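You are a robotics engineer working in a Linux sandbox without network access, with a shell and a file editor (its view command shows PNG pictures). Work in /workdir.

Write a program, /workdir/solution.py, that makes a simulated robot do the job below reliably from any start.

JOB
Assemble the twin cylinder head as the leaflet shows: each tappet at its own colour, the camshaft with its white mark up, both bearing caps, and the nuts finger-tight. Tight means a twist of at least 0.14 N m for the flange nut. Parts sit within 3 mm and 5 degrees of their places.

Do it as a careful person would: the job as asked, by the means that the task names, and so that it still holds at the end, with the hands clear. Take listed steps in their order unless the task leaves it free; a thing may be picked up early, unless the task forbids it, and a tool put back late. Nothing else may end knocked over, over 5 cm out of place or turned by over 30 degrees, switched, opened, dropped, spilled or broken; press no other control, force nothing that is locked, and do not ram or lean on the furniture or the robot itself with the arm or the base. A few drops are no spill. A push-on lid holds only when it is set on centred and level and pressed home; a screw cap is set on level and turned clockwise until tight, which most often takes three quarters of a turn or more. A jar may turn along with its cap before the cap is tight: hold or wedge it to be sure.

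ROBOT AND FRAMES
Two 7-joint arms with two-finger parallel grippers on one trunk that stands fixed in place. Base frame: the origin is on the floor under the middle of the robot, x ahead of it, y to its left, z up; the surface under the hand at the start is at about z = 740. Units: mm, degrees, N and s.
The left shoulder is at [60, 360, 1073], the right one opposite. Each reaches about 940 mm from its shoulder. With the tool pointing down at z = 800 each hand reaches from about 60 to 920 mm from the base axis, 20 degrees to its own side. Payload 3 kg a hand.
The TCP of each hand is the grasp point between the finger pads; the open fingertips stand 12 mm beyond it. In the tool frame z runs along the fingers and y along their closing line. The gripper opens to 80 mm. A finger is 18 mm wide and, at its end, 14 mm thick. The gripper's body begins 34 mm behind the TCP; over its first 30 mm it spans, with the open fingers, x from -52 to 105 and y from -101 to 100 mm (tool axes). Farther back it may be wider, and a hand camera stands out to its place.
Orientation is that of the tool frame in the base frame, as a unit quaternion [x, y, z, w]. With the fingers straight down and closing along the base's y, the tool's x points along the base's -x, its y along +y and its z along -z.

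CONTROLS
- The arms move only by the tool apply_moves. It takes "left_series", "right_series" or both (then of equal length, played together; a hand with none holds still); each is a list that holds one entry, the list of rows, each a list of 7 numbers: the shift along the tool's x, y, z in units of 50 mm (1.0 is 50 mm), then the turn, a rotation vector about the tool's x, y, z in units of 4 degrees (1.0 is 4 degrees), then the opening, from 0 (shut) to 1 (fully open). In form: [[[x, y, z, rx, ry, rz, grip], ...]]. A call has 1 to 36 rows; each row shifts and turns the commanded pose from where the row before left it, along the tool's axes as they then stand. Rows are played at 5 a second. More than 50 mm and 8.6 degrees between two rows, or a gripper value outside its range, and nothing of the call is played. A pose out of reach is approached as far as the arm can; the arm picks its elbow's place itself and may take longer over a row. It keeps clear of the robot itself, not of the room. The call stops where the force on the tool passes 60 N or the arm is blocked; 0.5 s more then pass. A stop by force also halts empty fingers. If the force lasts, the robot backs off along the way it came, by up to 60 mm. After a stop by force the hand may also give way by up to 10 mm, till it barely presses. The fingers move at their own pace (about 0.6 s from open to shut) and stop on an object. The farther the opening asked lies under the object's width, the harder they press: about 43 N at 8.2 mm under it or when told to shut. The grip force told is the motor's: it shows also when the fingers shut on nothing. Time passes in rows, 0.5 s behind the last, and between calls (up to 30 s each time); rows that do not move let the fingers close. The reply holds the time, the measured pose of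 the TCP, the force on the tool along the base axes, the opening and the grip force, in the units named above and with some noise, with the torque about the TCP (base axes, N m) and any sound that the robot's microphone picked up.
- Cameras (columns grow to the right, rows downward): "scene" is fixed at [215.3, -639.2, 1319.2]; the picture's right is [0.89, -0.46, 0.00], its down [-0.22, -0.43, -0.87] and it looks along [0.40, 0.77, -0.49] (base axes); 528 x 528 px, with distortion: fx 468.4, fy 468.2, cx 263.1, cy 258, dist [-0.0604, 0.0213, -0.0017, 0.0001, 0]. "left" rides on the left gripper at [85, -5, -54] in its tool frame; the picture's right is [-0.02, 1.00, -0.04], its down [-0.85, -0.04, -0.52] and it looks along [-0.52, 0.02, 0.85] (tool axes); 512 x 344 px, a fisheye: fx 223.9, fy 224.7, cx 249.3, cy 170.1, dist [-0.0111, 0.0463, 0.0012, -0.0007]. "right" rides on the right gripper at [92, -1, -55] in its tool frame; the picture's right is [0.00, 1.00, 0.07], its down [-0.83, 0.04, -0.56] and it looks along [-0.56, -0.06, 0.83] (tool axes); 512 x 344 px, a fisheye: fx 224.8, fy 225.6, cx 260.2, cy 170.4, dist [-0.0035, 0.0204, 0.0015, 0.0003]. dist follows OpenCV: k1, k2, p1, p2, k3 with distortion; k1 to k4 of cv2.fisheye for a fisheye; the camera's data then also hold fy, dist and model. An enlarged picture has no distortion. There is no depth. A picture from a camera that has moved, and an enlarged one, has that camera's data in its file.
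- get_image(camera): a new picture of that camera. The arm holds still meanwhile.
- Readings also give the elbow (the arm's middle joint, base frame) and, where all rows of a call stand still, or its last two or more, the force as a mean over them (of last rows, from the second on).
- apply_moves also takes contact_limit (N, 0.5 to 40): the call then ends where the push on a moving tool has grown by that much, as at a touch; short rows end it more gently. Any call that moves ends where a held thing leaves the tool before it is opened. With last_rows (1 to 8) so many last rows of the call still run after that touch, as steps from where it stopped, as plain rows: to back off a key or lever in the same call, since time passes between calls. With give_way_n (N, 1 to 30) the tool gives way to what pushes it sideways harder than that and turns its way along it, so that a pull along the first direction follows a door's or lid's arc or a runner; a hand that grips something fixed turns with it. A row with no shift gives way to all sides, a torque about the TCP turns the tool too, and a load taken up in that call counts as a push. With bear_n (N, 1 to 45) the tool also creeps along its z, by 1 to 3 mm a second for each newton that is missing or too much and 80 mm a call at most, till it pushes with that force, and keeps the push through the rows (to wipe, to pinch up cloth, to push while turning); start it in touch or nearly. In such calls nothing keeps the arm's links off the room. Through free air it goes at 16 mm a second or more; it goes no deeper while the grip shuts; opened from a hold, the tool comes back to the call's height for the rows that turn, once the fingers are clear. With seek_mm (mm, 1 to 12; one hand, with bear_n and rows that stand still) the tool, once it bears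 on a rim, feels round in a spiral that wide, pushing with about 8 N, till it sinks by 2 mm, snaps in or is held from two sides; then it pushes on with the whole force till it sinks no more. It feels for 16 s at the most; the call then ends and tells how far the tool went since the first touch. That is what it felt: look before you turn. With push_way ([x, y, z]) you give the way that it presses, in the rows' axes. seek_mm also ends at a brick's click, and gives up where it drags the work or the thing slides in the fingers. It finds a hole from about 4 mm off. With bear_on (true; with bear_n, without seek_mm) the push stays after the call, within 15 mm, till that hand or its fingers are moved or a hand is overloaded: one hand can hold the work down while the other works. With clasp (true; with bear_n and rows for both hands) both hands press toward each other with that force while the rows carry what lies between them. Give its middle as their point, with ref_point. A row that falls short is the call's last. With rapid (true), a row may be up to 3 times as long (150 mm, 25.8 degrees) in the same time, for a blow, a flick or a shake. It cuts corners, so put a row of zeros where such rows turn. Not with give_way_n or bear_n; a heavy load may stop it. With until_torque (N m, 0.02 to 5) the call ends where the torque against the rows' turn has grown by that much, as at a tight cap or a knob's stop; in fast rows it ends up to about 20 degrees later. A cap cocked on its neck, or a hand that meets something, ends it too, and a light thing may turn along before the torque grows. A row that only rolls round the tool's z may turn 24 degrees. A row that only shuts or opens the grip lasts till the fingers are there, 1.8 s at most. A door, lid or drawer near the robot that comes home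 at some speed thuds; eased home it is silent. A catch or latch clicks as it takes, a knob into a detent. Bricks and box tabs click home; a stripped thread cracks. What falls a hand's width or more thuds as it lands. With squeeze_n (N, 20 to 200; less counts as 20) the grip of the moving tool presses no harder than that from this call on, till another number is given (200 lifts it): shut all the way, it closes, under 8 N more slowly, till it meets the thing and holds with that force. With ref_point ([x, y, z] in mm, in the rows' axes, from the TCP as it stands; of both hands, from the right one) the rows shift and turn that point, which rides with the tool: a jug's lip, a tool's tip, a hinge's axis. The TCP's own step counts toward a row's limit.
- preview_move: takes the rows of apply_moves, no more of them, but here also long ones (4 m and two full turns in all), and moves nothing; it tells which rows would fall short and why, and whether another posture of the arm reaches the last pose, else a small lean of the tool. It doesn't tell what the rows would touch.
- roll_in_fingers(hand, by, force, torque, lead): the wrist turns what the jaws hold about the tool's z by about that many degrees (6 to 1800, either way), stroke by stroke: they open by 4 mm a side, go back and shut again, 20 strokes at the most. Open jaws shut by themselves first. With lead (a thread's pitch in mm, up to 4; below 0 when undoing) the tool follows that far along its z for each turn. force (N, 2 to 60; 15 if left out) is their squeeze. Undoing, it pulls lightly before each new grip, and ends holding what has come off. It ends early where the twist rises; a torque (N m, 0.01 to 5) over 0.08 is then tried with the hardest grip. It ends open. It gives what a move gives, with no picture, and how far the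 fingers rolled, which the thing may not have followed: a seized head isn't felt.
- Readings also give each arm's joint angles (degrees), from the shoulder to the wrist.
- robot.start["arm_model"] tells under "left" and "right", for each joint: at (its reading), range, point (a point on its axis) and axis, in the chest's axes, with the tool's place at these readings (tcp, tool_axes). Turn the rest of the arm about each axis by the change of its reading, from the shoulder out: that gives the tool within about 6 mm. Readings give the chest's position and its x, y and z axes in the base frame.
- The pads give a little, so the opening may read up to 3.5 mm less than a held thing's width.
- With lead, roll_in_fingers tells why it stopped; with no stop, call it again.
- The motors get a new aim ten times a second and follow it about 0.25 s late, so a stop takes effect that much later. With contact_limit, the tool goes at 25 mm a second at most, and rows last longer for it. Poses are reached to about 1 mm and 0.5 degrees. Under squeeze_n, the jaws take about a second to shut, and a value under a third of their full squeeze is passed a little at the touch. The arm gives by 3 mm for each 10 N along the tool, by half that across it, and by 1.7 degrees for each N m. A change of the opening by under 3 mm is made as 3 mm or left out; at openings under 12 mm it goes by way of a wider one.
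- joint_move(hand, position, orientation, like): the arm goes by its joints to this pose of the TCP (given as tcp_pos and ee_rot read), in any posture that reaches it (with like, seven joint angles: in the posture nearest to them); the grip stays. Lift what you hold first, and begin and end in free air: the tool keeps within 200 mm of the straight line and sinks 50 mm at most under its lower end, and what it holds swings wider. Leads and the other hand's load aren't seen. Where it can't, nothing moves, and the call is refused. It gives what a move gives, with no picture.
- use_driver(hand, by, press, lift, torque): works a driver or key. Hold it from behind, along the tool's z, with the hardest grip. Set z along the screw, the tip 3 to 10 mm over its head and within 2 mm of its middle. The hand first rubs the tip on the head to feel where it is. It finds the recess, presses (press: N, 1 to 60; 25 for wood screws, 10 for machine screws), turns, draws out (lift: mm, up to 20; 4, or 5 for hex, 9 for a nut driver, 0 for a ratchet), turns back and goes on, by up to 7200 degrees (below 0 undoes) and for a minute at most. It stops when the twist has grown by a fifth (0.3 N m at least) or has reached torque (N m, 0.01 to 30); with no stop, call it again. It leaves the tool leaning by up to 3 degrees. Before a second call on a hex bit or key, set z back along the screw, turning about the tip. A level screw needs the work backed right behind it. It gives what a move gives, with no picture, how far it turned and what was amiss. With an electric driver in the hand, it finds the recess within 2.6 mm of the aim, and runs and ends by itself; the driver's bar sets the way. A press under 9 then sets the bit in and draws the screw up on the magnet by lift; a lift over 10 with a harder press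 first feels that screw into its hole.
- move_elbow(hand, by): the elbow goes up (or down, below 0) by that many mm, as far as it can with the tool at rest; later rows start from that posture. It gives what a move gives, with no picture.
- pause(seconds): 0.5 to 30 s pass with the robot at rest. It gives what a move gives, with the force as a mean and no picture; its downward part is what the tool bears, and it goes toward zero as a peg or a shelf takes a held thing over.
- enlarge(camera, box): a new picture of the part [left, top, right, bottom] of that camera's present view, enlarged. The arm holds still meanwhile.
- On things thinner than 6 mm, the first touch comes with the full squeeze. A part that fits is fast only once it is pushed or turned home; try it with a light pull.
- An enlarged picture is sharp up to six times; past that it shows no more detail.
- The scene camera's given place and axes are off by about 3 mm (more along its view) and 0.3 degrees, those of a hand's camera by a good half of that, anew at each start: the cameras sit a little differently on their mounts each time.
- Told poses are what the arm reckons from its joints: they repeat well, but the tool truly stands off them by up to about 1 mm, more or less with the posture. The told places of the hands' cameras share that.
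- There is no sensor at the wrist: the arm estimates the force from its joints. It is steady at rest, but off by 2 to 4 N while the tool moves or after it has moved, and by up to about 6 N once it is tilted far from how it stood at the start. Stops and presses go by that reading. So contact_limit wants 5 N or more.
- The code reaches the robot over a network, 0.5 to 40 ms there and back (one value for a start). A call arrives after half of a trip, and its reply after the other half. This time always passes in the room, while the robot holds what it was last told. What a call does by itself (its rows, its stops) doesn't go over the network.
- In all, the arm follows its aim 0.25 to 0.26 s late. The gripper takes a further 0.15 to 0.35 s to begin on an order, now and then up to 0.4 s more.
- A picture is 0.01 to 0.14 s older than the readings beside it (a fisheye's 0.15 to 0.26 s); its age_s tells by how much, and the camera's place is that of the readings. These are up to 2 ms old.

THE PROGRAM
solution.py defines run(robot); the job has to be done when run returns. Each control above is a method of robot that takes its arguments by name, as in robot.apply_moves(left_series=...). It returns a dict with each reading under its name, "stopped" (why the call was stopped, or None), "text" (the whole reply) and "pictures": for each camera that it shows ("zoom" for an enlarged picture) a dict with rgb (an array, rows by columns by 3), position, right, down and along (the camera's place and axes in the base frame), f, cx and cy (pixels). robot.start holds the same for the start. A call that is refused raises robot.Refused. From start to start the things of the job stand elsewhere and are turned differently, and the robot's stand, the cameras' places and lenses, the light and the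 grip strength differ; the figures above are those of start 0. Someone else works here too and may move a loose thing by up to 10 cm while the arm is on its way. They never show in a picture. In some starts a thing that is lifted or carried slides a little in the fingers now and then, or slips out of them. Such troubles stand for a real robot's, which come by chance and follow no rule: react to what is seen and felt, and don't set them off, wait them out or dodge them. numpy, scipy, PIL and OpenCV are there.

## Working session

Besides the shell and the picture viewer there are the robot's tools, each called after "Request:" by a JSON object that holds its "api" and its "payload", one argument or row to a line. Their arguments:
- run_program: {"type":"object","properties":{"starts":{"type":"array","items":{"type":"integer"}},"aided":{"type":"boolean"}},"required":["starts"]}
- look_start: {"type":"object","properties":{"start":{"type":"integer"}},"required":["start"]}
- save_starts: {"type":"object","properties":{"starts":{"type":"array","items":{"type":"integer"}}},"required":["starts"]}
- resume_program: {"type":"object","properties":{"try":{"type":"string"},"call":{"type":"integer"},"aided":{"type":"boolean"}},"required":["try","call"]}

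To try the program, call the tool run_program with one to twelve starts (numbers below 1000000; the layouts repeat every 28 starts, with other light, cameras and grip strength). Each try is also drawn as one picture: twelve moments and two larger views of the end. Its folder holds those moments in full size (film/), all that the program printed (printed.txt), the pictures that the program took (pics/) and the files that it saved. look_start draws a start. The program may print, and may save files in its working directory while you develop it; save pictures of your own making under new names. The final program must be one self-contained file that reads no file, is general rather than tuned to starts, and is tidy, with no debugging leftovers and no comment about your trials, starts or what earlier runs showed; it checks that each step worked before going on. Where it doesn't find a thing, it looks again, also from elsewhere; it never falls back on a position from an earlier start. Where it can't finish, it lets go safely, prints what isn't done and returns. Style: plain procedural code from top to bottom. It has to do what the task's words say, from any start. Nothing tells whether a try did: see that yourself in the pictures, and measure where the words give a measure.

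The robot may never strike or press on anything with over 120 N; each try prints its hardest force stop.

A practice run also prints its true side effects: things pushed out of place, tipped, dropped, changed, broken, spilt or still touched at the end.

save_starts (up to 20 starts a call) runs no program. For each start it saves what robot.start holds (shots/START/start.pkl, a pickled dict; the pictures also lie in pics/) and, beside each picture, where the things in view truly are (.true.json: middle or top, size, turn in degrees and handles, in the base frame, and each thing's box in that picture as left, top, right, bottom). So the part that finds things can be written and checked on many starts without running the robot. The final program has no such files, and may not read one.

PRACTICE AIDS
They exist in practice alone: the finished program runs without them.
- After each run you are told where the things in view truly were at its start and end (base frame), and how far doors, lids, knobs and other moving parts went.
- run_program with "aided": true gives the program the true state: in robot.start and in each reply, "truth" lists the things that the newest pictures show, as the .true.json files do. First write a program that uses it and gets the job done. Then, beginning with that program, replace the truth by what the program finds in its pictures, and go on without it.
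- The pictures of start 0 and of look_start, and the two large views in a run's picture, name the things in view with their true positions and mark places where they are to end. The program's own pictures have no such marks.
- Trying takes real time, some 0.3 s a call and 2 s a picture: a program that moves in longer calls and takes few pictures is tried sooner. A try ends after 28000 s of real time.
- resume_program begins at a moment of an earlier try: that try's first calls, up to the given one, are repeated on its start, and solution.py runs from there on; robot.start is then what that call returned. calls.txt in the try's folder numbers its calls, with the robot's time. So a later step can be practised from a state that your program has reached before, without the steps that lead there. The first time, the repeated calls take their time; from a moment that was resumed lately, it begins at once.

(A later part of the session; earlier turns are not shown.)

```bash
cd /workdir && cat src/d_finding.py src/e_motion.py
```

```text
# ---------------------------------------------------------------- finding things in pictures

LEAST_SCORE = {"tappet": 0.39, "camshaft": 0.3, "cap": 0.41, "nut": 0.34}
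HUES = {"red": 0, "yellow": 50, "green": 135, "blue": 220}


def colour_match(rgb, colour):
    """How well pixels show one of the four marking colours, from 0 to 1."""
    pixels = np.asarray(rgb, np.float32)
    hue, saturation, value = cv2.cvtColor(pixels.reshape(-1, 1, 3), cv2.COLOR_RGB2HSV)[:, 0].T
    width = 22 if colour in ("red", "yellow") else 40
    match = (np.exp(-(wrap(hue - HUES[colour]) / width) ** 4) * np.clip((saturation - 0.15) / 0.25, 0, 1)
             * np.clip(value * saturation / 20, 0, 1))
    return match.reshape(pixels.shape[:-1])


def colour_at(view, points):
    """The marking colour that shows best at these points, and how well."""
    rgb = sample(view, points, view["rgb"])
    matches = [colour_match(rgb, colour).mean() for colour in COLOURS]
    return COLOURS[np.argmax(matches)], max(matches)


def patch_points(x):
    return block(x + np.arange(-6, 7, 3), (-59, -57), (RIM_Z,))


def head_guesses(view, table):
    """Poses of the head that would explain a row of the four colours, the likeliest first."""
    maps = {colour: cv2.GaussianBlur(colour_match(view["rgb"], colour), (0, 0), 2.5) for colour in COLOURS}
    spots = []
    for colour in ("green", "blue"):
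        _, _, stats, centres = cv2.connectedComponentsWithStats((maps[colour] > 0.2).astype(np.uint8))
        spots.append(on_level(view, centres[(stats[:, 4] > 25) & (stats[:, 4] < 3000)], table + RIM_Z))
    patches = np.array([(x, -61, RIM_Z - 4) for x in BORE_X])
    guesses = []
    for green, blue in itertools.product(*spots):
        for order in itertools.permutations(COLOURS):
            along = (blue - green) / (BORE_X[order.index("blue")] - BORE_X[order.index("green")])
            scale = np.linalg.norm(along)
            if not 0.8 < scale < 1.2:
                continue
            pose = frame(yaw=np.degrees(np.arctan2(along[1], along[0]))) @ np.diag([scale] * 3 + [1])
            pose[:3, 3] = green - apply(pose, patches[order.index("green")])
            match = min(sample(view, apply(pose, [patch]), maps[colour]).item()
                        for patch, colour in zip(patches, order))
            if match > 0.15:
                guesses.append((match, pose))
    return [pose for _, pose in sorted(guesses, key=lambda guess: -guess[0])[:8]]


def find_head(model, view, table):
    """The head's pose, scale included, in one view, and how well it fits."""
    poses = [pose @ frame((0, -61, 0), yaw) @ np.diag([scale, scale, scale, 1]) @ frame((0, 61, 0))
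             for pose in head_guesses(view, table) for yaw in (-4, 0, 4) for scale in (0.96, 1.04)]
    fits = [fit(model, pose, [view], (5, 5, 0, 0, 0, 4, 0.05), (10, 6, 4, 3))
            for _, pose in scan(model, poses, view, 3, 15)[:3]]
    return max(fits, key=lambda result: result[1], default=(None, 0.0))


def resting(model, pose, level):
    """The pose lowered or raised until the model touches the level."""
    return shifted(pose, UP * (level - apply(pose, model["corners"])[:, 2].min()))


def ways_to_lie(kind):
    """For each face or edge that a small part can lie on, its turns about the vertical."""
    faces = {"tappet": [(0, 0, 15), (90, 0, 360), (180, 0, 15)],
             "nut": [(0, 0, 60), (100, 30, 360), (94, 0, 360), (180, 0, 60)],
             "cap": [(0, 0, 180), (90, 0, 180), (180, 0, 180), (270, 0, 180)]}[kind]
    return [[frame(yaw=yaw, pitch=pitch) @ frame(yaw=spin) for yaw in range(0, turn, 6 if kind == "cap" else 15)]
            for pitch, spin, turn in faces]


def silhouette(view, things, grow=0):
    """The pixels that these models cover."""
    mask = np.zeros(view["rgb"].shape[:2], np.uint8)
    for model, pose in things:
        for solid in model["solids"]:
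            pixels = np.clip(project(view, apply(pose, solid["corners"])), -2e4, 2e4)
            cv2.fillConvexPoly(mask, cv2.convexHull(pixels.round().astype(np.int32)), 1)
    return cv2.dilate(mask, disc(grow)) > 0


def disc(radius):
    return cv2.getStructuringElement(cv2.MORPH_ELLIPSE, (2 * round(radius) + 1,) * 2)


def tappet_end(model, pose, view):
    """The colour on the end of a tappet that faces the camera, and whether the pose has that as its top."""
    facing = unit(view["pose"][:3, 3] - pose[:3, 3]) @ pose[:3, 2]
    end = np.sign(facing) * model["corners"][:, 2].max()
    points = apply(pose, lathe([(5, end), (10, end)]))
    points = points[in_sight(view, points)]
    if abs(facing) < 0.17 or len(points) < 8:
        return None, None
    rgb = np.median(sample(view, points, view["rgb"]), 0) + 4
    hue, saturation, _ = cv2.cvtColor(np.float32([[rgb]]), cv2.COLOR_RGB2HSV)[0, 0]
    colour = min(COLOURS, key=lambda colour: abs(wrap(hue - HUES[colour])))
    return (colour if saturation > 0.38 else None), facing > 0


def tappet_colour(part, view):
    """The colour of a tappet that stands upright; in the shade of any other pose it is not to be trusted."""
    upright = part.kind == "tappet" and part.pose[2, 2] > 0.7
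    return tappet_end(part.model, part.pose, view)[0] if upright else None


def shines_lengthwise(model, pose, view):
    """Whether the side of a lying tappet shows the stripes of light that run along a polished cylinder."""
    radius, _, top = model["corners"].max(0)
    side = apply(pose, [ring(radius, z) for z in top * np.linspace(-0.6, 0.6, 5)])
    facing = unit(side[2] - pose[:3, 3]) @ unit(view["pose"][:3, 3] - pose[:3, 3]) > 0.45
    light = sample(view, side[:, facing])[..., 2]
    return light.mean(0).std() > max(0.15, 2 * light.mean(1).std())


def looks_right(kind, model, pose, view):
    """Whether the colours agree: a brass nut, a grey cap, a bright tappet coloured on its top alone."""
    if kind == "tappet":
        colour, top = tappet_end(model, pose, view)
        return top in (None, colour is not None) and (abs(pose[2, 2]) > 0.5 or shines_lengthwise(model, pose, view))
    rgb = view["rgb"][silhouette(view, [(model, pose)])]
    if len(rgb) < 20:
        return False
    brass = np.mean(colour_match(rgb, "yellow") * (rgb.min(1) < 0.55 * rgb.max(1)))
    return brass > 0.25 if kind == "nut" else brass < 0.6


def weight_of_match(model, pose, view, score):
    """The length of the edges that a fit explains beyond chance, in mm."""
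    points = visible_edges(model, pose, view)[0]
    cells = project(view, points) * pixel_size(view, pose[:3, 3]) // 3
    return 3 * len(np.unique(cells, axis=0)) * (score - 0.2)


def could_lie(model, pose, view):
    """Whether a part at this pose is mostly in sight and not inside a known thing."""
    seen, facing = (len(visible_edges(model, pose, view, screened)[0]) for screened in (True, False))
    return seen > 0.55 * facing and clearance(apply(pose, 0.5 * model["edges"][:, :3]), view["screens"]) > 0


def settle(kind, model, start, view):
    """Fit a part from a pose in which it lies flat; it may turn out to be propped up on something."""
    tilt = 5 if rolls(kind, start) else 1
    pose, score = fit(model, start, [view], (2, 2, 1, tilt, tilt, 6), (2.5, 1.5, 1))
    if 0.22 < score < 0.55:
        propped, better = fit(model, pose, [view], (4, 4, 5, 10, 10, 6), (5, 3, 2, 1.5, 1))
        if better - 0.1 > score:
            return propped, better - 0.1
    return pose, score


def rolls(kind, pose):
    return kind != "cap" and abs(pose[2, 2]) < 0.5


def identify(models, view, spot, radius):
    """The small part that lies on the level of a spot and near it: its kind and pose, or None."""
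    matches = []
    known = 0.7 * silhouette(view, view["screens"], 3)
    for kind, model in models.items():
        for turns in ways_to_lie(kind):
            poses = [resting(model, shifted(turn, spot), spot[2]) for turn in turns]
            best = [pose for _, pose in scan(model, poses, view, 1.2 if kind == "cap" else 0.8, radius, known)[:6]]
            for start in best + [end_for_end(pose) for pose in best] if rolls(kind, turns[0]) else best[:4]:
                pose, score = settle(kind, model, start, view)
                if score > LEAST_SCORE[kind] and could_lie(model, pose, view) and looks_right(kind, model, pose, view):
                    matches.append((weight_of_match(model, pose, view, score), kind, pose))
    return max(matches, key=lambda match: match[0])[1:] if matches else None


def refit(part, pose, views, slack, axes=np.eye(3)):
    """A part's pose near the expected one, or None if it does not show there."""
    starts = [pose]
    for k, side in itertools.product(np.nonzero(np.array(slack) >= 2)[0], (-1.5, 1.5)):
        change = np.eye(6)[k] * side * slack[k]
        starts.append(shifted(pose, axes @ change[:3]))
        starts[-1][:3, :3] = Rotation.from_rotvec(axes @ change[3:], degrees=True).as_matrix() @ pose[:3, :3]
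    best, found = LEAST_SCORE[part.kind], None
    for start, spin in itertools.product(starts, (0, -20, 20) if part.kind == "nut" else (0,)):
        fitted, score = fit(part.model, start @ frame(yaw=spin), views, slack, (4, 2, 1, 1), axes)
        if score > best:
            best, found = score + 0.02, fitted
    return found


def find_long_thing(model, view, spot, radius):
    """The pose of the camshaft or its rest, lying level near a spot, and how well it fits."""
    poses = [frame(spot, yaw) for yaw in range(0, 360, 3)]
    fits = [fit(model, pose, [view], (5, 5, 1, 0, 0, 3), (6, 3, 2))
            for _, pose in scan(model, poses, view, 2, radius, 0.7 * silhouette(view, view["screens"], 2))[:8]]
    return max(fits, key=lambda result: result[1], default=(None, 0.0))


def find_mark(model, pose, view):
    """The roll from this pose of the camshaft at which its white mark shows, or None."""
    scale = model["corners"][:, 0].min() / -140
    rim = apply(pose, scale * np.array([ring(21.3, x, count=360, phase=90)[:, [2, 0, 1]] for x in (-137, -135, -133)]))
    light = sample(view, rim).min(2).mean(0)
    inside, left, right = (np.roll(ndimage.uniform_filter1d(light, size, mode="wrap"), by)
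                           for size, by in ((13, 0), (3, 13), (3, -13)))
    facing = np.sum(unit(rim[1] - rim[1].mean(0)) * unit(view["pose"][:3, 3] - rim[1]), 1) > 0.4
    contrast = (inside - np.maximum(left, right)) * facing * in_sight(view, rim[1])
    return wrap(contrast.argmax()) if contrast.max() > 0.42 else None


def fit_camshaft(model, pose, view):
    """The camshaft's pose from a rough one that may be rolled or the wrong way round, and its score."""
    starts = []
    for turn in (np.eye(4), frame((-28, 0, 0), 180), frame(yaw=180)):
        poses = [pose @ turn @ frame(yaw=yaw, pitch=pitch, roll=roll)
                 for yaw in (-1.5, 1.5) for pitch in (-5, 0, 5) for roll in range(0, 360, 20)]
        starts += [start for _, start in scan(model, poses, view, 1.5, 25)[:4]]
    for _ in range(3):
        fits = [fit(model, start, [view], (3, 3, 6, 12, 4, 2), (5, 3, 2, 1.5), start[:3, :3]) for start in starts]
        pose, score = max(fits, key=lambda result: result[1], default=(pose, 0.0))
        mark = find_mark(model, pose, view)
        starts = [pose @ frame(roll=roll) for roll in (range(0, 360, 20) if mark is None else [mark])]
    return pose, score


# ---------------------------------------------------------------- the table top

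CELL = 5
GRID = lattice((100, 1300), (-1100, 1100), (0, 0), CELL)[:, :, 0]


def on_grid(view, mask, table):
    """A picture's mask carried over to the cells of the table."""
    cells = GRID + table * UP
    return in_picture(view, cells) & (sample(view, cells, mask.astype(np.float32))[..., 0] > 0.5)


def bare_pixels(view, known):
    """The pixels that show nothing but table top, grown from points known to do so."""
    pixels = project(view, known[in_picture(view, known)]).round().astype(int)
    covered = silhouette(view, view["screens"], 1)
    seeds = tuple(pixels[~covered[pixels[:, 1], pixels[:, 0]]].T[::-1])
    if len(seeds[0]) < 20:
        return np.zeros_like(covered)
    tint = unit(cv2.GaussianBlur(view["rgb"].astype(np.float32), (0, 0), 1.2) + 4)
    table = unit(np.median(tint[seeds], 0))
    alike = np.linalg.norm(tint - table, axis=2) < max(0.06, 0.45 * np.linalg.norm(table - 3 ** -0.5))
    rough = np.linalg.norm([ndimage.gaussian_filter(view["log"], (1.2, 1.2, 0), order)
                            for order in ((1, 0, 0), (0, 1, 0))], axis=(0, 3))
    labels, _ = ndimage.label(ndimage.binary_opening(alike & ~covered & (rough < 0.06)))
    counts = np.bincount(labels[seeds], minlength=labels.max() + 1)
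    return (labels > 0) & (counts[labels] > 10)


def odd_pixels(view, bare):
    """How much each pixel on the table differs from its top, where no known thing accounts for it."""
    top = np.zeros(bare.shape, np.uint8)
    if bare.any():
        cv2.fillConvexPoly(top, cv2.convexHull(cv2.findNonZero(bare.astype(np.uint8))), 1)
    weight = cv2.GaussianBlur(bare.astype(np.float32), (0, 0), 12)[..., None]
    ground = cv2.GaussianBlur(view["log"] * bare[..., None], (0, 0), 12) / (weight + 1e-6)
    odd = np.minimum(np.linalg.norm(view["log"] - ground, axis=2), 0.8)
    return cv2.GaussianBlur(odd * ((top > 0) & ~bare & ~silhouette(view, view["screens"], 3)), (0, 0), 3.5)


def large_spots(view, odd, level):
    _, _, stats, centres = cv2.connectedComponentsWithStats((odd > 0.25).astype(np.uint8))
    order = 1 + np.argsort(-stats[1:, 4])
    return on_level(view, centres[order[stats[order, 4] > 1800]], level)


def small_spots(view, odd, level):
    rows, columns = np.nonzero((odd > 0.25) & (odd == ndimage.maximum_filter(odd, 15)))
    order = np.argsort(-odd[rows, columns])
    return on_level(view, np.c_[columns, rows][order], level + 10) - 10 * UP


def find_leaflet(head, light):
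    """The middle of the leaflet's foot: a long line behind the head where the white begins."""
    points = lattice((-550, 550), (60, 450), (0, 0), CELL)[:, :, 0]
    best, leaflet = 0.2, None
    for yaw in range(-40, 41, 2):
        pose = head @ frame(yaw=yaw)
        cells = (apply(pose, points) - GRID[0, 0])[..., :2] / CELL
        white = ndimage.map_coordinates(light * 1.0, np.moveaxis(cells, 2, 0), order=1)
        lines = ndimage.uniform_filter1d(ndimage.uniform_filter1d(white, 85, 0, mode="constant"), 15, 0)
        before = np.cumsum(lines, 1)
        match = (before[:, 6:] - 2.5 * before[:, :-6]) / 6
        i, j = np.unravel_index(match.argmax(), match.shape)
        if match[i, j] > best:
            best, leaflet = match[i, j], pose @ frame(points[i, j])
    return leaflet


# ---------------------------------------------------------------- the arms and their cameras


def read_tool(reading, hand):
    pose = frame(reading[hand + "_tcp_pos"])
    pose[:3, :3] = Rotation.from_quat(reading[hand + "_ee_rot"]).as_matrix()
    return pose


def new_arm(robot, hand):
    """An arm's state: aim is the pose it was last told, tool the one it reached."""
    start, joints = robot.start, robot.start["arm_model"][hand]
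    tool, lens = read_tool(start, hand), make_view(robot.get_image(camera=hand)["pictures"][hand])
    shoulder = start["chest position"] + np.array(joints["point"][0]) @ np.array(start["chest axes"])
    return SimpleNamespace(
        robot=robot, hand=hand, shoulder=shoulder, twist=np.mean(joints["range"][6]), aim=tool, tool=tool,
        opening=80.0, gap=80.0, lens=lens, told_mount=inverse(tool) @ lens["pose"],
        mount=inverse(tool) @ lens["pose"], part=None, held=None,
        parking=tool_frame(shoulder + (270, 160 * np.sign(shoulder[1]), 50)))


def note(arm, reply, resync=False):
    """Take in a reply. The aim is drawn toward the reached place, so the next move makes up the miss."""
    arm.tool, arm.gap = read_tool(reply, arm.hand), reply[arm.hand + "_finger_gap"]
    if "left the tool" in (reply["stopped"] or ""):
        arm.gap = 0.0
    arrived = not reply["stopped"] and distance(arm.tool, arm.aim) < 9 and turn_between(arm.tool, arm.aim) < 1.5
    arm.aim = shifted(arm.aim, 0.6 * (arm.tool - arm.aim)[:3, 3]) if arrived and not resync else arm.tool
    return arrived


def rows_through(arm, poses):
    rows = []
    for before, after in zip([arm.aim] + poses, poses):
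        step = inverse(before) @ after
        turn = Rotation.from_matrix(step[:3, :3]).as_rotvec(degrees=True)
        rows.append(np.r_[step[:3, 3] / 50, turn / 4, arm.opening / 80].tolist())
    return {arm.hand + "_series": [rows]}


def play(arm, poses, **options):
    """Move through the poses, one a row; tells whether the hand got to the last."""
    for first in range(0, len(poses), 36):
        batch = poses[first:first + 36]
        reply = arm.robot.apply_moves(**rows_through(arm, batch), **options)
        arm.aim = batch[-1]
        if not note(arm, reply):
            return False
    return True


def eased(length, turn, step):
    """Fractions of a move, one a row, so that it starts and ends gently."""
    count = max(1, int(np.ceil(1.5 * max(length / step, turn / 8))))
    share = np.arange(1, count + 1) / count
    return share ** 2 * (3 - 2 * share)


def line(start, goal, step):
    return [blend(start, goal, part) for part in eased(distance(start, goal), turn_between(start, goal), step)]


def move(arm, goal, step=20, **options):
    return play(arm, line(arm.aim, goal, step) + [goal], **options)


def move_exactly(arm, goal, step=4, tolerance=0.45):
    """Move with a light touch, and again until the hand stands right; false if it met something."""
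    for _ in range(4):
        if not move(arm, goal, step, contact_limit=9):
            return False
        if np.linalg.norm((goal - arm.tool)[:3, 3] * (1, 1, 0.5)) < tolerance:
            break
    return True


def set_fingers(arm, opening):
    arm.opening = float(np.clip(opening, 0, 80))
    play(arm, [arm.aim] * 3)


def to_polar(arm, pose):
    """Azimuth, radius and height about the shoulder, and the tool's twist, pitch and roll."""
    x, y, _ = pose[:3, 3] - arm.shoulder
    azimuth = np.degrees(np.arctan2(y, x))
    yaw = np.degrees(np.arctan2(-pose[0, 1], pose[1, 1]))
    return np.array([azimuth, np.hypot(x, y), pose[2, 3], arm.twist + wrap(yaw - azimuth - arm.twist),
                     *lean_for(pose[2, :3])])


def from_polar(arm, polar):
    azimuth, radius, z, twist, pitch, roll = polar
    return tool_frame(apply(frame(arm.shoulder * (1, 1, 0), azimuth), (radius, 0, z)), azimuth + twist, pitch, roll)


def lean_for(direction):
    """The pitch and roll at which this direction of the tool points up."""
    x, y, z = direction
    return np.degrees([np.arctan2(x, -z), np.arcsin(np.clip(y, -1, 1))])


def strain(arm, pose):
    """0 where the arm stands at ease, 1 and more where it cannot reach."""
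    wrist = pose[:3, 3] - 207 * pose[:3, 2] - arm.shoulder
    outward = unit(wrist * (1, 1, 0))
    twist = np.degrees(np.arctan2(-pose[0, 1], pose[1, 1]) - np.arctan2(wrist[1], wrist[0]))
    wrist -= 88 * unit(outward - pose[:3, 2] * (outward @ pose[:3, 2]))
    nearest = np.linalg.norm(np.r_[wrist[:2], max(wrist[2], 0)])
    return max(0.0, (np.linalg.norm(wrist) - 630) / 75, (290 - nearest) / 60, (abs(wrap(twist - arm.twist)) - 110) / 42)


def sweep(arm, start, goal, step):
    """A way round the shoulder that keeps the wrist within its range."""
    first, last = to_polar(arm, start), to_polar(arm, goal)
    change = last - first
    length = np.linalg.norm([np.radians(change[0]) * max(first[1], last[1]), change[1], change[2]])
    turn = np.linalg.norm([abs(change[0] + change[3]) + 0.5 * abs(change[4]), change[4], change[5]])
    return [from_polar(arm, first + change * part) for part in eased(length, turn, step)]


def known_things(world, without=None):
    held = [arm.part for arm in world.arms] + [without]
    return world.fixtures + [(part.model, part.pose) for part in world.parts
                             if not any(part is other for other in held)]


def clearance(points, things, limit=25):
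    """The least room between the points and the things, up to a limit."""
    for model, pose in things:
        local = apply(inverse(pose), points)
        local = local[within(local, model["corners"], limit)]
        for solid in model["solids"] if len(local) else ():
            near = local[within(local, solid["corners"], max(limit, 0))]
            if len(near):
                limit = min(limit, (near @ solid["planes"][:, :3].T + solid["planes"][:, 3]).max(1).min())
    return limit


def within(points, corners, margin):
    return ((points > corners.min(0) - margin) & (points < corners.max(0) + margin)).all(1)


def room_for(world, points, pose, without=None, limit=10):
    """The room that points of the hand have at this pose; none if they reach the table."""
    points = apply(pose, points)
    return clearance(points, known_things(world, without), limit) if points[:, 2].min() > world.table + 1 else 0


def body_of(arm, opening):
    return hand_points(arm.mount[:3, 3], opening)


def route(world, arm, goal):
    """The lowest way up, over everything and down to the goal, and how many of its poses are well clear."""
    body = body_of(arm, max(arm.gap, arm.opening))
    if arm.part:
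        body = np.vstack([body, apply(arm.held, arm.part.model["edges"][:, :3])])
    for level in max(min(arm.aim[2, 3], goal[2, 3]), world.table + 60) + np.arange(0, 400, 20):
        start, end = (at_height(pose, max(pose[2, 3], level)) for pose in (arm.aim, goal))
        across = sweep(arm, start, end, 45)
        if all(room_for(world, body, pose, limit=20) > 18 for pose in across):
            break
    way, down = line(arm.aim, start, 30) + across, line(end, goal, 35)
    clear = list(itertools.takewhile(lambda pose: room_for(world, body, pose) > 9, down))
    return way + down, len(way + clear)


def travel(world, arm, goal):
    """Follow the route to the goal, feeling the way where room is short; tells whether the hand got there."""
    way, clear = route(world, arm, goal)
    if not play(arm, way[:clear] + [way[clear - 1]]):
        return False
    return clear == len(way) or move(arm, goal, 8, contact_limit=12)


def make_way(world, arm):
    """Park every hand but this one."""
    for other in world.arms:
        if other is not arm and distance(other.aim, other.parking) > 30:
            travel(world, other, other.parking)


def can_follow(world, arm, goal):
    """Park the other hand and ask whether this one can travel to the goal."""
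    make_way(world, arm)
    way, _ = route(world, arm, goal)
    try:
        reply = arm.robot.preview_move(**rows_through(arm, way[::-(len(way) // 36 + 1)][::-1]))
    except arm.robot.Refused:
        return False
    return not any("fall short" in key for key in reply)


def picture(world, arm, point, radius, without=None):
    """An enlarged view of the room round a point; what else is known may hide things in it."""
    ball = point + radius * unit(shell((-1, 1), (-1, 1), (-1, 1), 0.5))
    pixels = project(dict(arm.lens, pose=arm.tool @ arm.mount), ball)
    middle, (height, _, _) = arm.lens["cx"], arm.lens["rgb"].shape
    low = np.clip(pixels.min(0), (middle - 210, 0), (middle + 190, height - 20))
    high = np.clip(pixels.max(0), low + 20, (middle + 210, height))
    reply = arm.robot.enlarge(camera=arm.hand, box=[int(value) for value in (*low, *high)])
    view = make_view(reply["pictures"]["zoom"])
    view["tool"] = view["pose"] @ inverse(arm.told_mount)
    view["pose"] = view["tool"] @ arm.mount
    view["fingers"] = [(finger_model(arm.gap), view["tool"])]
    view["screens"] = view["fingers"] + known_things(world, without)
    if arm.part and arm.part is not without:
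        view["screens"].append((arm.part.model, view["tool"] @ arm.held))
    return view


def calibrate_camera(world, arm):
    """Find where the camera truly sits from how it sees the open fingers."""
    for opening in (80, 60, 40):
        set_fingers(arm, opening)
        view = dict(picture(world, arm, arm.tool[:3, 3], opening / 2 + 16), pose=arm.mount, screens=[])
        error, score = fit(finger_model(arm.gap), np.eye(4), [view], (3, 3, 3, 0.05, 0.05, 0.05),
                           (5, 3, 1.5, 0.8), pivot=arm.mount[:3, 3])
        if score > 0.7:
            arm.mount = inverse(error) @ arm.mount
            return


def go_and_see(world, eye, target, arms=None):
    """Bring a camera as near to the eye point as an arm allows, facing the target; gives that arm."""
    options = []
    for arm, back, yaw, pitch in itertools.product(arms or world.arms, (0, -60, 60, -120, 120, 200, 300, 400),
                                                   range(-180, 180, 20), (0, 12, 24)):
        place = eye - back * unit((eye - arm.shoulder) * (1, 1, 0))
        pose = tool_frame(place, yaw, pitch) @ frame(-arm.mount[:3, 3])
        askew = angle_between(target - place, pose[:3, :3] @ (-0.36, 0, 0.93))
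        effort = strain(arm, pose)
        if effort < 0.9:
            switch = distance(arm.aim, arm.parking) < 30
            cost = abs(back) / 20 + (askew / 12) ** 2 + 2 * effort + turn_between(arm.parking, pose) / 50 + switch
            options.append((cost, arm, pose))
    things = known_things(world)
    options = ((arm, pose) for _, arm, pose in sorted(options, key=lambda option: option[0])
               if clearance(apply(pose, body_of(arm, 80)), things) > 20)
    for arm, pose in itertools.islice(options, 0, 40, 4):
        arm.opening = 80.0
        if can_follow(world, arm, pose) and travel(world, arm, pose):
            return arm
    raise RuntimeError("no hand gets to where it could see the work")
```

```bash
cd /workdir && cat src/f_survey.py src/g_plan.py
```

```text
# ---------------------------------------------------------------- getting to know the work place

EYE_HEIGHT = 420
STATIONS = ((0, -130), (-270, -70), (270, -70), (200, 90), (-200, 90), (0, 110), (430, -20), (-430, -20),
            (150, -220), (-150, -220), (400, 220), (-400, 220), (620, 60), (-620, 60))
NEEDED = {"tappet": 4, "camshaft": 1, "cap": 2, "nut": 4}


def over_head(world, x, y, z=0):
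    return apply(world.head, (x, y, z))


def spot_head(world, model):
    """Look over the table from one place after another until the head shows."""
    for x, y in itertools.product((490, 620, 380), (130, -130, 400, -400)):
        target = np.array([x + 70, y, world.table])
        arm = go_and_see(world, np.array([x, y, world.table + EYE_HEIGHT]), target)
        view = picture(world, arm, target, 250)
        pose, score = find_head(model, view, world.table)
        if score > 0.35:
            return pose, view
    raise RuntimeError("the cylinder head is nowhere to be seen")


def measure_head(world):
    """Find the head's pose, the scale of the set, the colours' order and the leaflet."""
    model = head_model()
    pose, first = spot_head(world, model)
    arm = min(world.arms, key=lambda arm: np.linalg.norm(arm.shoulder - pose[:3, 3]))
    close, wide = [], []
    for x, y in ((-150, -60), (150, -60), (0, 40)):
        middle = apply(pose, (0, 0, RIM_Z))
        go_and_see(world, apply(pose, (x, y, 0)) + EYE_HEIGHT * UP, apply(pose, (x / 2, 70, 0)), [arm])
        close.append(dict(picture(world, arm, middle, 150), arm=arm))
        wide.append(picture(world, arm, apply(pose, (x / 2, 70, 0)), 290))
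        starts = [magnified(pose, factor, first["pose"][:3, 3]) for factor in np.arange(0.94, 1.07, 0.02)]
        pose, _ = max((fit(model, start, [first] + close, (5, 5, 10, 0, 0, 2, 0.04), (8, 5, 3))
                       for start in starts), key=lambda result: result[1])
    pose, score = fit(model, pose, close, (3, 3, 5, 0, 0, 1, 0.02), (3, 1.5, 1.5))
    world.colours = [max((colour_at(view, apply(pose, patch_points(x))) for view in close),
                         key=lambda result: result[1])[0] for x in BORE_X]
    if score < 0.3 or set(world.colours) != set(COLOURS):
        raise RuntimeError("the cylinder head does not look as expected")
    world.scale, world.table, world.bare_head = pose[2, 2], pose[2, 3], close
    world.head = magnified(pose, 1 / world.scale, pose[:3, 3])
    world.models = {name: scaled(make(), world.scale) for name, make in (
        ("head", head_model), ("rest", rest_model), ("tappet", tappet_model), ("camshaft", camshaft_model),
        ("cap", cap_model), ("nut", nut_model))}
    world.fixtures.append((world.models["head"], world.head))
    measure_leaflet(world, wide)


def measure_leaflet(world, views):
    """Add the leaflet to the things that the hands must keep clear of."""
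    light = np.zeros(GRID.shape[:2], bool)
    for view in views:
        view["screens"] = view["fingers"] + world.fixtures
        bare = map_table(world, view)
        palest = view["log"].min(2)
        if bare.any():
            white = (palest > np.median(palest[bare]) + 0.5) & ~silhouette(view, view["screens"], 4)
            light |= on_grid(view, white, world.table)
    rough = find_leaflet(world.head, light & ~world.bare)
    if rough is None:
        return
    pose, score = fit(leaflet_model(), rough, views, (15, 10, 2, 1, 0, 3, 0.04), (30, 15, 8, 4))
    scale = np.linalg.norm(pose[:3, 0])
    if score > 0.4:
        world.fixtures.append((scaled(leaflet_model(4), scale), magnified(pose, 1 / scale, pose[:3, 3])))
    else:
        world.fixtures.append((leaflet_model(25), rough))


def map_table(world, view):
    """Add the bare table that a view shows to the map; gives its pixels."""
    round_head = apply(world.head, lattice((-250, 250), (-140, 80), (0, 0), 10).reshape(-1, 3))
    bare = bare_pixels(view, np.vstack([round_head, GRID[world.bare] + world.table * UP]))
    world.bare |= on_grid(view, bare, world.table)
    return bare


def add_part(world, kind, pose, view):
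    part = SimpleNamespace(kind=kind, model=world.models[kind], pose=pose, seated=False)
    part.colour = tappet_colour(part, view)
    world.parts.append(part)


def forget(world, part, doubtful=False):
    world.parts = [other for other in world.parts if other is not part]
    world.last_seen = np.r_[part.pose[:2, 3], world.table]
    if doubtful:
        world.doubts.append(part.pose)


def is_mirage(world, pose):
    """Whether a part seen at this very place has come to nothing time and again."""
    return sum(distance(doubt, pose) < 6 for doubt in world.doubts) >= 3


def missing(world):
    return [kind for kind, count in NEEDED.items() if sum(part.kind == kind for part in world.parts) < count]


def find_camshaft(world, arm, view, bare):
    model = world.models["camshaft"]
    spots = list(large_spots(view, odd_pixels(view, bare), world.table + 28)[:3])
    if world.rest is not None:
        spots += [apply(world.rest, (0, 0, REST_Z * world.scale)), over_head(world, 0, 0, SADDLE_Z * world.scale)]
    for spot in spots:
        pose, score = find_long_thing(model, view, spot, 70)
        if score > 0.2:
            close = picture(world, arm, apply(pose, (-14, 0, 0)), 160)
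            pose, score = fit_camshaft(model, pose, close)
            if score > 0.36:
                add_part(world, "camshaft", pose, close)
                return


def find_rest(world, arm, view, bare):
    spots = [part.pose[:3, 3] for part in world.parts if part.kind == "camshaft"]
    for spot in spots + list(large_spots(view, odd_pixels(view, bare), world.table)[:2]):
        spot = np.r_[spot[:2], world.table]
        if in_picture(view, spot, 40):
            pose, score = find_long_thing(world.models["rest"], picture(world, arm, spot, 170), spot, 100)
            if score > 0.48:
                world.rest = pose
                world.fixtures.append((world.models["rest"], pose))
                return


def look_over_table(world, arm, target, radius):
    """From where the hand stands, map the table round a target and name what lies there."""
    view = picture(world, arm, target, radius)
    bare = map_table(world, view)
    if "camshaft" in missing(world):
        find_camshaft(world, arm, view, bare)
    if world.rest is None and "camshaft" not in missing(world):
        view["screens"] = view["fingers"] + known_things(world)
        find_rest(world, arm, view, bare)
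    models = {kind: world.models[kind] for kind in ("tappet", "cap", "nut")}
    tried = []
    while set(missing(world)) & set(models) and len(tried) < 18:
        view["screens"] = view["fingers"] + known_things(world)
        spots = [spot for spot in small_spots(view, odd_pixels(view, bare), world.table)
                 if np.linalg.norm(spot - target) < radius and all(np.linalg.norm(spot - old) > 22 for old in tried)]
        if not spots:
            return
        tried.append(spots[0])
        close = picture(world, arm, spots[0] + 10 * UP, 75)
        found = identify(models, close, spots[0], 30)
        if found and found[0] in missing(world) and not is_mirage(world, found[1]):
            add_part(world, *found, close)


def survey(world):
    """Look for every part that is not accounted for, first where one was last seen."""
    stations = [over_head(world, x, y) for x, y in STATIONS]
    if world.last_seen is not None:
        stations = sorted(stations + [world.last_seen], key=lambda at: np.linalg.norm(at - world.last_seen))
    for station in stations:
        if not missing(world):
            return
        try:
            arm = go_and_see(world, station + EYE_HEIGHT * UP, station)
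        except RuntimeError:
            continue
        look_over_table(world, arm, station, 240)


# ---------------------------------------------------------------- planning a grip

HOVER = 60
LEAD = 1.25
ENTRY = {"tappet": 14.5, "camshaft": 15.5, "cap": 33.7, "nut": 15.7}  # a part engages this high over its seat
GUIDED = {"tappet": 7, "camshaft": 2, "cap": 20, "nut": 11}  # and may be let go from this high


def list_seats(world):
    """The parts' places in the leaflet's order, each with all poses at which its part fits."""
    places = [("tappet", colour, (x, 0, FLOOR_Z + 0.5 + TAPPET_HEIGHT / 2), 15)
              for x, colour in zip(BORE_X, world.colours)]
    places += [("camshaft", None, (0, 0, SADDLE_Z), 360)]
    places += [("cap", None, (x, 0, SADDLE_Z + 0.3 + CAP_HEIGHT / 2), 180) for x in (-SADDLE_X, SADDLE_X)]
    places += [("nut", None, (x, y, SADDLE_Z + 0.6 + CAP_HEIGHT + NUT_HEIGHT / 2), 15)
               for x in (-SADDLE_X, SADDLE_X) for y in (STUD_Y, -STUD_Y)]
    return [SimpleNamespace(kind=kind, colour=colour, part=None, done=False,
                            poses=[world.head @ frame(np.multiply(place, world.scale), yaw)
                                   for yaw in range(0, 360, step)])
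            for kind, colour, place, step in places]


def pinches(world, part):
    """Ways to pinch a part: a cost, the point between the pads, their closing line and a twist.

    With a twist the hand stands askew, and the part turns into line as the fingers shut.
    """
    up = part.pose[2, 2]
    if part.kind == "tappet":
        ways = [(0, (0, 0, 8 * up), across, 0) for across in ring(1, 0, count=24)]
    elif part.kind == "nut":
        ways = [(k % 2 * 1.5, (0, 0, 2.5 * up), across, 0) for k, across in enumerate(ring(1, 0, count=12, phase=30))]
    elif part.kind == "camshaft":
        ways = [(cost, (x, 0, 0), across, 0) for x, cost in ((0, 0), (-40, 2))
                for across in ring(1, 0, count=24)[:, [2, 0, 1]]]
    else:
        ways = [((abs(y) + abs(twist)) / 8, (0, y, 4 * up), across, twist)
                for across in ring(1, 0, count=4)[:, [0, 2, 1]] for twist in (0, -20, 20, -35, 35)
                for y in ((-20, 20) if abs(across[2]) > 0.5 else (0, -20, 20))]
        ways += [(4, (0, 0, 4 * up), (0, side, 0), 0) for side in (-1, 1)]
    return [(cost, apply(part.pose, np.multiply(point, world.scale)), part.pose[:3, :3] @ across, twist)
            for cost, point, across, twist in ways]


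def span(model, held):
    """How wide a held part is between the pads."""
    points = apply(held, model["edges"][:, :3])
    return 2 * abs(points[(abs(points[:, 0]) < 9.5) & (points[:, 2] < 12.5), 1]).max(initial=0)


def table_lean(kind, held):
    """The pitch and roll, as far as the table allows, that bring a held part nearest to upright."""
    up = held[:3, 2]
    level = np.cross(held[:3, 0 if kind == "camshaft" else 1], (0, 1, 0))
    if kind in ("cap", "camshaft") and np.linalg.norm(level) > 0.7 and up[2] > -0.3:
        up = (0, np.copysign(1, up[1]), 0) - np.sign(level[2]) * level
    return np.clip(lean_for(up), (-26, -27), (42, 27))


def drawn_back(tool, by=HOVER):
    """The hand's pose farther up, along the faces of its pads."""
    return shifted(tool, by * unit(UP - tool[2, 1] * tool[:3, 1]))


def distrust(world, arm, pose):
    """A cost for poses like those at which this hand has failed."""
    return 3 * sum(other is arm and distance(pose, failed) < 40 and turn_between(pose, failed) < 25
                   for other, failed in world.failures)


def plan_seating(world, arm, part, held, seat):
    """The cost and the pose at which a part held like this can be seated, or None."""
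    if angle_between(held[:3, 2], -UP) > 50 or part.colour != seat.colour:
        return None
    body, options = body_of(arm, span(part.model, held) + 6), []
    for pose in seat.poses:
        tool = shifted(pose @ inverse(held), (GUIDED[part.kind] - 2) * world.scale * UP)
        effort = strain(arm, tool)
        if effort < (1.4 if arm.part else 1):
            turn = turn_between(arm.aim, tool) / 60 if arm.part else 0
            options.append((4 * effort + turn + distrust(world, arm, tool), pose, tool))
    best = None
    for cost, pose, tool in sorted(options, key=lambda option: option[0]):
        if best and cost > best[0] - 0.5:
            break
        room = room_for(world, body, tool, part)
        cost += max(0, 5 - room) / 2
        if room > 1 and (not best or cost < best[0]):
            best = cost, pose
    return best


def list_grips(world, part):
    """Every grip on a part that an arm can reach, with a first guess at its cost."""
    grips = []
    pitches = (0, 12, -12, 24, -24, 34, 42, -38)
    for (cost, point, across, twist), pitch in itertools.product(pinches(world, part), pitches):
        yaw, roll = np.degrees([np.arctan2(-across[0], across[1]), np.arcsin(np.clip(across[2], -1, 1))])
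        if abs(roll) > 35:
            continue
        below = {"nut": 5.5, "camshaft": 10}.get(part.kind, 7) * world.scale
        beyond = max(3, (below - 9 * abs(np.sin(np.radians(pitch)))) / np.cos(np.radians(pitch)))
        square, tool = (tool_frame(point, yaw + turn, pitch, roll) @ frame((0, 0, beyond - 12)) for turn in (0, twist))
        held = inverse(square) @ part.pose
        width = span(part.model, inverse(tool) @ part.pose)
        tilt_left = angle_between((tool_frame(point, 0, *table_lean(part.kind, held)) @ held)[:3, 2], UP)
        cost += (max(pitch, -2 * pitch) + abs(roll)) / 12 + tilt_left / 3
        for arm, (margin, extra) in itertools.product(world.arms, ((5, 0), (2.2, 2))):
            effort = strain(arm, tool)
            if effort < 1 and width < 77.5:
                detour = turn_between(arm.aim, tool) / 70 + (distance(arm.aim, arm.parking) < 30)
                grips.append(SimpleNamespace(
                    arm=arm, part=part, tool=tool, held=held, opening=min(80, width + 2 * margin),
                    checked=False, cost=cost + extra + 4 * effort + detour + distrust(world, arm, tool)))
    return grips


def further_cost(world, seat, grip):
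    """What a grip costs in room, in sight of the part and in the work that follows."""
    arm, part = grip.arm, grip.part
    room = room_for(world, body_of(arm, grip.opening), grip.tool, part)
    if room < 1:
        return np.inf
    view = dict(arm.lens, pose=drawn_back(grip.tool) @ arm.mount, screens=known_things(world, part))
    unseen = 1 - in_sight(view, apply(part.pose, part.model["edges"][::5, :3]) + UP).mean()
    seating = plan_seating(world, arm, part, grip.held, seat)
    return (10 - room) / 3 + 12 * unseen + (seating[0] if seating else 12)


def plan_grip(world, parts, seat):
    """The cheapest grip that the robot can carry out; parts that allow none have to be found anew."""
    grips = [grip for part in parts for grip in list_grips(world, part)]
    while grips:
        grips.sort(key=lambda grip: -grip.cost)
        grip = grips.pop()
        if not grip.checked:
            grip.cost, grip.checked = grip.cost + further_cost(world, seat, grip) - 1.5, True
            grips += [grip] if np.isfinite(grip.cost) else []
        elif can_follow(world, grip.arm, grip.tool):
            return grip
    for part in parts:
        forget(world, part, doubtful=True)
    return None
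```

```bash
cd /workdir && cat src/h_handle.py src/z_run.py
```

```text
# ---------------------------------------------------------------- handling a part


def views_of(world, arm, part, pose):
    """Close pictures of a part; the camshaft needs two."""
    if part.kind == "camshaft":
        return [picture(world, arm, apply(pose, (x * world.scale, 0, 0)), 58, part) for x in (-95, 45)]
    return [picture(world, arm, pose[:3, 3], np.linalg.norm(part.model["corners"], axis=1).max() + 14, part)]


def look_again(world, arm, part):
    """Measure a loose part from close by; one that is no longer there is forgotten."""
    views, pose = views_of(world, arm, part, part.pose), part.pose
    if part.kind != "camshaft":
        foot = np.r_[pose[:2, 3], apply(pose, part.model["corners"])[:, 2].min()]
        _, pose = identify({part.kind: part.model}, views[0], foot, 10) or (None, pose)
    pose = refit(part, pose, views, (3, 3, 1, 1, 1, 4))
    if pose is None or not looks_right(part.kind, part.model, pose, views[0]):
        forget(world, part, doubtful=True)
        return False
    either_way = part.kind == "tappet" and tappet_end(part.model, pose, views[0])[1] is None
    part.pose = end_for_end(pose) if either_way and pose[:3, 2] @ part.pose[:3, 2] < 0 else pose
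    part.colour = tappet_colour(part, views[0])
    return True


def measure_held(world, arm):
    """See how the part sits in the fingers; tells whether it shows there.

    One picture tells little about depth, so that is measured only if the part has slid.
    """
    if arm.gap < 5:
        return False
    views = views_of(world, arm, arm.part, arm.tool @ arm.held)
    tool = views[0]["tool"]
    expected = tool @ arm.held
    x, _, z = (arm.held - arm.mount)[:3, 3]
    axes = (tool @ frame(pitch=np.degrees(np.arctan2(x, z))))[:3, :3]
    pose = refit(arm.part, expected, views, (3, 1, 3, 1.9, 5, 1.9), axes)
    if pose is None:
        return False
    if abs((pose - expected)[:3, 3] @ axes[:, 0]) < 1 and angle_between(pose[:3, 2], expected[:3, 2]) < 3:
        pose, _ = fit(arm.part.model, shifted(pose, (expected - pose)[:3, 3]), views,
                      (1, 1, 0.15, 0.5, 0.5, 0.5), (2, 1, 1), axes)
    arm.held = inverse(tool) @ pose
    return True


def let_go(arm, rise=35):
    """Open the fingers a little and lift them off; a cap that stands on an edge is nudged over first."""
    part, arm.part = arm.part, None
    part.pose = arm.tool @ arm.held
    set_fingers(arm, arm.gap + 8)
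    if part.kind == "cap" and part.pose[2, 2] < 0.7:
        move(arm, shifted(arm.aim, -20 * unit(part.pose[:3, 2] * (1, 1, 0))), 3, contact_limit=8)
    move(arm, drawn_back(arm.aim, rise), 8)


def pick(world, parts, seat):
    """Grip one of the parts; gives the arm that holds it, or None."""
    grip = plan_grip(world, parts, seat)
    for _ in range(3):
        if grip is None:
            return None
        arm, part, hover = grip.arm, grip.part, drawn_back(grip.tool)
        arm.opening = grip.opening
        if not (travel(world, arm, hover) and look_again(world, arm, part) and part.colour in (seat.colour, None)):
            break
        grip = plan_grip(world, [part], seat)
        if grip is None or grip.arm is not arm or turn_between(hover, grip.tool) > 45:
            continue
        arm.opening = grip.opening
        if travel(world, arm, drawn_back(grip.tool)) and move_exactly(arm, grip.tool, 7, 0.9):
            set_fingers(arm, 0)
            arm.part, arm.held = part, inverse(arm.tool) @ grip.tool @ grip.held
            arm.held[1, 3] = grip.held[1, 3]
            if arm.gap < span(part.model, grip.held) + 3.5 and measure_held(world, arm):
                return arm
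            arm.part = None
            set_fingers(arm, grip.opening)
        move(arm, drawn_back(grip.tool), 10)
        break
    world.failures.append((arm, drawn_back(hover, -HOVER)))
    return None


def places_to_set_down(world, arm, seat):
    """Poses of the hand that lay its part on free table, or the camshaft on its rest, with their costs."""
    part, options = arm.part, []
    body = body_of(arm, arm.gap + 8)
    if part.kind == "camshaft" and world.rest is not None:
        options += [(0, world.rest @ frame((0, 0, REST_Z * world.scale), yaw, 0, roll) @ inverse(arm.held))
                    for yaw in (0, 180) for roll in range(0, 360, 10)]
    free = CELL * ndimage.distance_transform_edt(ndimage.binary_closing(world.bare))[::6, ::6]
    free -= np.linalg.norm(part.model["corners"], axis=1).max()
    spots = [(3 + max(0, 70 - room) / 10 + np.linalg.norm(spot[:2] - arm.tool[:2, 3]) / 150
              + 4 * max(strain(hand, tool_frame(spot + world.table * UP)) for hand in world.arms), spot)
             for spot, room in zip(GRID[::6, ::6][free > 25], free[free > 25])]
    for yaw in range(0, 360, 30):
        tool = tool_frame(world.table * UP, yaw, *table_lean(part.kind, arm.held))
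        lowest = min(apply(tool @ arm.held, part.model["corners"])[:, 2].min(), apply(tool, body)[:, 2].min() - 2)
        options += [(cost, shifted(tool, spot + (world.table - lowest) * UP)) for cost, spot in spots]
    aligned = part.kind == "camshaft"
    return [(cost + 5 * strain(arm, tool) + turn_between(arm.aim, tool) / 90 + distrust(world, arm, tool)
             + aligned * turn_between(tool @ arm.held, seat.poses[0]) / 15, tool) for cost, tool in options]


def set_down(world, arm, seat):
    """Lay the held part down, as near upright as can be, to take it anew."""
    part = arm.part
    part.pose = arm.tool @ arm.held
    body = body_of(arm, arm.gap + 8)
    others = [(other.model, other.pose) for other in world.parts if other is not part]
    tools = (tool for _, tool in sorted(places_to_set_down(world, arm, seat), key=lambda option: option[0])
             if room_for(world, body, tool) > 3
             and clearance(apply(tool @ arm.held, part.model["edges"][:, :3]), others, 40) > 30)
    for tool in itertools.islice(tools, 0, 60, 5):
        if arm.gap > 5 and can_follow(world, arm, tool) and travel(world, arm, shifted(tool, 35 * UP)):
            move(arm, tool, 4, contact_limit=8)
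            if distance(arm.tool, tool) < 12:
                let_go(arm, HOVER)
                break
    if arm.part and arm.gap > 5:
        raise RuntimeError(f"there is no place to lay the {part.kind} down")
    arm.part = None
    forget(world, part)


def locate_head(world, arm, seat):
    """How far the head stands off its known place, as this camera sees it from here."""
    point = seat.poses[0][:3, 3]
    view = picture(world, arm, point, 120 if seat.kind == "camshaft" else 70)
    pose, score = fit(world.models["head"], world.head, [view], (1.5, 1.5, 1.5, 0.2, 0.2, 0.3), (3, 1.5, 1), pivot=point)
    return pose @ inverse(world.head) if score > 0.25 else np.eye(4)


def line_up(world, arm, seat):
    """Bring the held part right over its seat; gives the hand's pose that would seat it, or None."""
    lift = (ENTRY[seat.kind] * world.scale + 8) * UP
    offset = None
    for _ in range(5):
        seating = plan_seating(world, arm, arm.part, arm.held, seat)
        if seating is None:
            return None
        goal = (np.eye(4) if offset is None else offset) @ seating[1] @ inverse(arm.held)
        hover = shifted(goal, lift)
        if offset is not None and distance(arm.tool, hover) < 12 and turn_between(arm.tool, hover) < 4:
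            move_exactly(arm, shifted(hover, -4 * UP))
            seat.offset = offset
            return goal if arm.gap > 5 else None
        if can_follow(world, arm, goal) and travel(world, arm, shifted(hover, 4 * UP)):
            if not measure_held(world, arm):
                return None
            offset = locate_head(world, arm, seat)
        elif arm.gap > 5:
            world.failures.append((arm, goal))
            measure_held(world, arm)
        else:
            return None
    return None


def lower_in(world, arm, seat, goal):
    """Lower the part as far as the fingers have room; tells whether its seat now guides it."""
    body, guided = body_of(arm, arm.gap + 8), GUIDED[seat.kind] * world.scale
    lifts = np.arange(7 * world.scale if seat.kind == "nut" else -0.5, guided - 1, 0.5)
    lift = next((lift for lift in lifts if room_for(world, body, shifted(goal, lift * UP)) > 1.5), lifts[-1])
    if not move(arm, shifted(goal, lift * UP), 3, contact_limit=9) and arm.tool[2, 3] > goal[2, 3] + guided:
        move(arm, at_height(arm.aim, goal[2, 3] + lift), 1.5, contact_limit=12)
    if seat.kind != "camshaft" and arm.tool[2, 3] > goal[2, 3] + guided and arm.gap > 5:
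        play(arm, [arm.aim] * 3, bear_n=8, seek_mm=3, push_way=(-arm.aim[2, :3]).tolist())
    return arm.gap > 5 and arm.tool[2, 3] < goal[2, 3] + guided


def seat_error(world, arm, part, seat):
    """Look at a part in its seat; gives how high it stands and how far it is tilted, or None."""
    place = seat.offset @ min(seat.poses, key=lambda pose: turn_between(pose, part.pose))
    if part.kind == "camshaft":
        arm = go_and_see(world, place[:3, 3] + 260 * UP, place[:3, 3], [arm])
        view = picture(world, arm, apply(place, (-14, 0, 0)), 150, part)
        pose, score = fit_camshaft(part.model, place, view)
        pose = refit(part, shifted(pose, (place - pose)[:3, 3]), [view], (1, 1, 0.5, 1.9, 1.9, 1)) if score > 0.33 else None
    else:
        views = views_of(world, arm, part, blend(place, part.pose, 0.5))
        poses = (refit(part, at_height(place, z), views, (0.2, 0.2, 3, 1.9, 1.9, 1.9))
                 for z in np.arange(place[2, 3] + 2, part.pose[2, 3] + 8, 6))
        pose = next((pose for pose in poses if pose is not None), None)
    if pose is None:
        return None
    part.pose = pose
    return pose[2, 3] - place[2, 3], angle_between(pose[:3, 2], place[:3, 2])


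def is_home(error):
    return error is not None and error[0] < 2 and error[1] < 3.5


def press_home(world, arm, part):
    """Push on the top of a part with the shut fingers."""
    start = arm.aim
    set_fingers(arm, 0)
    move(arm, shifted(start, (part.pose - start)[:3, 3] * (1, 1, 0)), 5, contact_limit=8)
    move(arm, at_height(arm.aim, part.pose[2, 3] - ENTRY[part.kind] / 2), 3, contact_limit=15)
    move(arm, at_height(arm.aim, start[2, 3]), 8)
    set_fingers(arm, 40)


def insert(world, arm, seat):
    """Put the held part into its seat and let go; tells whether that came about."""
    for _ in range(3):
        goal = line_up(world, arm, seat)
        if goal is None:
            return False
        if lower_in(world, arm, seat, goal):
            let_go(arm)
            return True
        move(arm, at_height(arm.aim, goal[2, 3] + ENTRY[seat.kind] + 12), 4)
        world.failures.append((arm, goal))
    return False


def sits_well(world, arm, part, seat):
    """Check a part that was let go in its seat, and press it home if it stands high."""
    error = seat_error(world, arm, part, seat)
    if error and error[0] > 2:
        press_home(world, arm, part)
        error = seat_error(world, arm, part, seat)
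    if error is None:
        forget(world, part)
    return is_home(error)


def tighten(world, arm, nut, seat):
    """Run a nut down its stud until it lies on the cap and takes the torque."""
    torques, tight = [0.2, 0.2, 0.17, 0.15, 0.15], False
    for _ in range(10):
        error = seat_error(world, arm, nut, seat)
        if error is None:
            forget(world, nut)
            return False
        down = error[0] < 1.5
        if down and tight:
            return True
        if not torques:
            break
        stud = at_height(seat.offset @ seat.poses[0], nut.pose[2, 3] + 12 - 3 * world.scale)[:3, 3]
        tool = min((tool_frame(stud, heading(nut.pose) + yaw) for yaw in range(0, 360, 60)),
                   key=lambda tool: 4 * strain(arm, tool) + turn_between(arm.aim, tool) / 90)
        arm.opening = 24.0
        move(arm, at_height(tool, arm.aim[2, 3]))
        move_exactly(arm, tool)
        reply = arm.robot.roll_in_fingers(hand=arm.hand, by=min(1800, 500 + 360 * error[0] / LEAD), lead=LEAD,
                                          torque=torques.pop(0) if down else torques[0])
        note(arm, reply, resync=True)
        tight = "torque asked" in (reply["stopped"] or "")
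        move(arm, shifted(arm.aim, 25 * UP), 8)
    raise RuntimeError("a nut does not come tight")


def loose_parts(world, seat):
    """The loose parts for this seat; else tappets that hide their colour."""
    if seat.kind in missing(world):
        survey(world)
    for colour in (seat.colour, None):
        parts = [part for part in world.parts if (part.kind, part.colour, part.seated) == (seat.kind, colour, False)]
        if parts:
            return parts
    raise RuntimeError(f"a {seat.kind} is nowhere to be seen")


def install(world, seat):
    """Fetch a part for a seat and fit it, starting over whenever a step fails."""
    world.failures, world.doubts = [], []
    for _ in range(16):
        arm = pick(world, loose_parts(world, seat), seat)
        if arm is None:
            continue
        part = arm.part
        if not insert(world, arm, seat):
            set_down(world, arm, seat)
        elif (tighten if seat.kind == "nut" else sits_well)(world, arm, part, seat):
            seat.part, seat.done, part.seated = part, True, True
            return
    raise RuntimeError(f"a {seat.kind} does not go into its place")


# ---------------------------------------------------------------- the job


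def inspect(world):
    """Look over the finished head; a part that has left its place counts as not done."""
    arm = go_and_see(world, over_head(world, 0, -60, 380), over_head(world, 0, 0, SADDLE_Z))
    for seat in world.seats:
        if seat.kind != "tappet":
            seat.offset = locate_head(world, arm, seat)
            seat.done = is_home(seat_error(world, arm, seat.part, seat))


def clear_hands(world):
    """Lower what a hand still holds until it is borne, let go of it and park both hands."""
    for arm in world.arms:
        if arm.part:
            move(arm, at_height(arm.aim, world.table), 5, contact_limit=8)
            let_go(arm, HOVER)
    make_way(world, None)


def run(robot):
    world = SimpleNamespace(arms=[new_arm(robot, hand) for hand in ("left", "right")], table=740.0,
                            bare=np.zeros(GRID.shape[:2], bool), fixtures=[], parts=[], seats=[], failures=[],
                            doubts=[], rest=None, last_seen=None)
    try:
        for arm in world.arms:
            calibrate_camera(world, arm)
        measure_head(world)
        world.seats = list_seats(world)
        survey(world)
        for seat in world.seats:
            install(world, seat)
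        inspect(world)
    except (RuntimeError, robot.Refused) as trouble:
        print("Stopped:", trouble)
    clear_hands(world)
    undone = [f"{seat.colour or ''} {seat.kind}".strip() for seat in world.seats if not seat.done]
    if undone or not world.seats:
        print("Not fitted:", ", ".join(undone) or "all parts")
    else:
        print("The cylinder head is assembled.")
```

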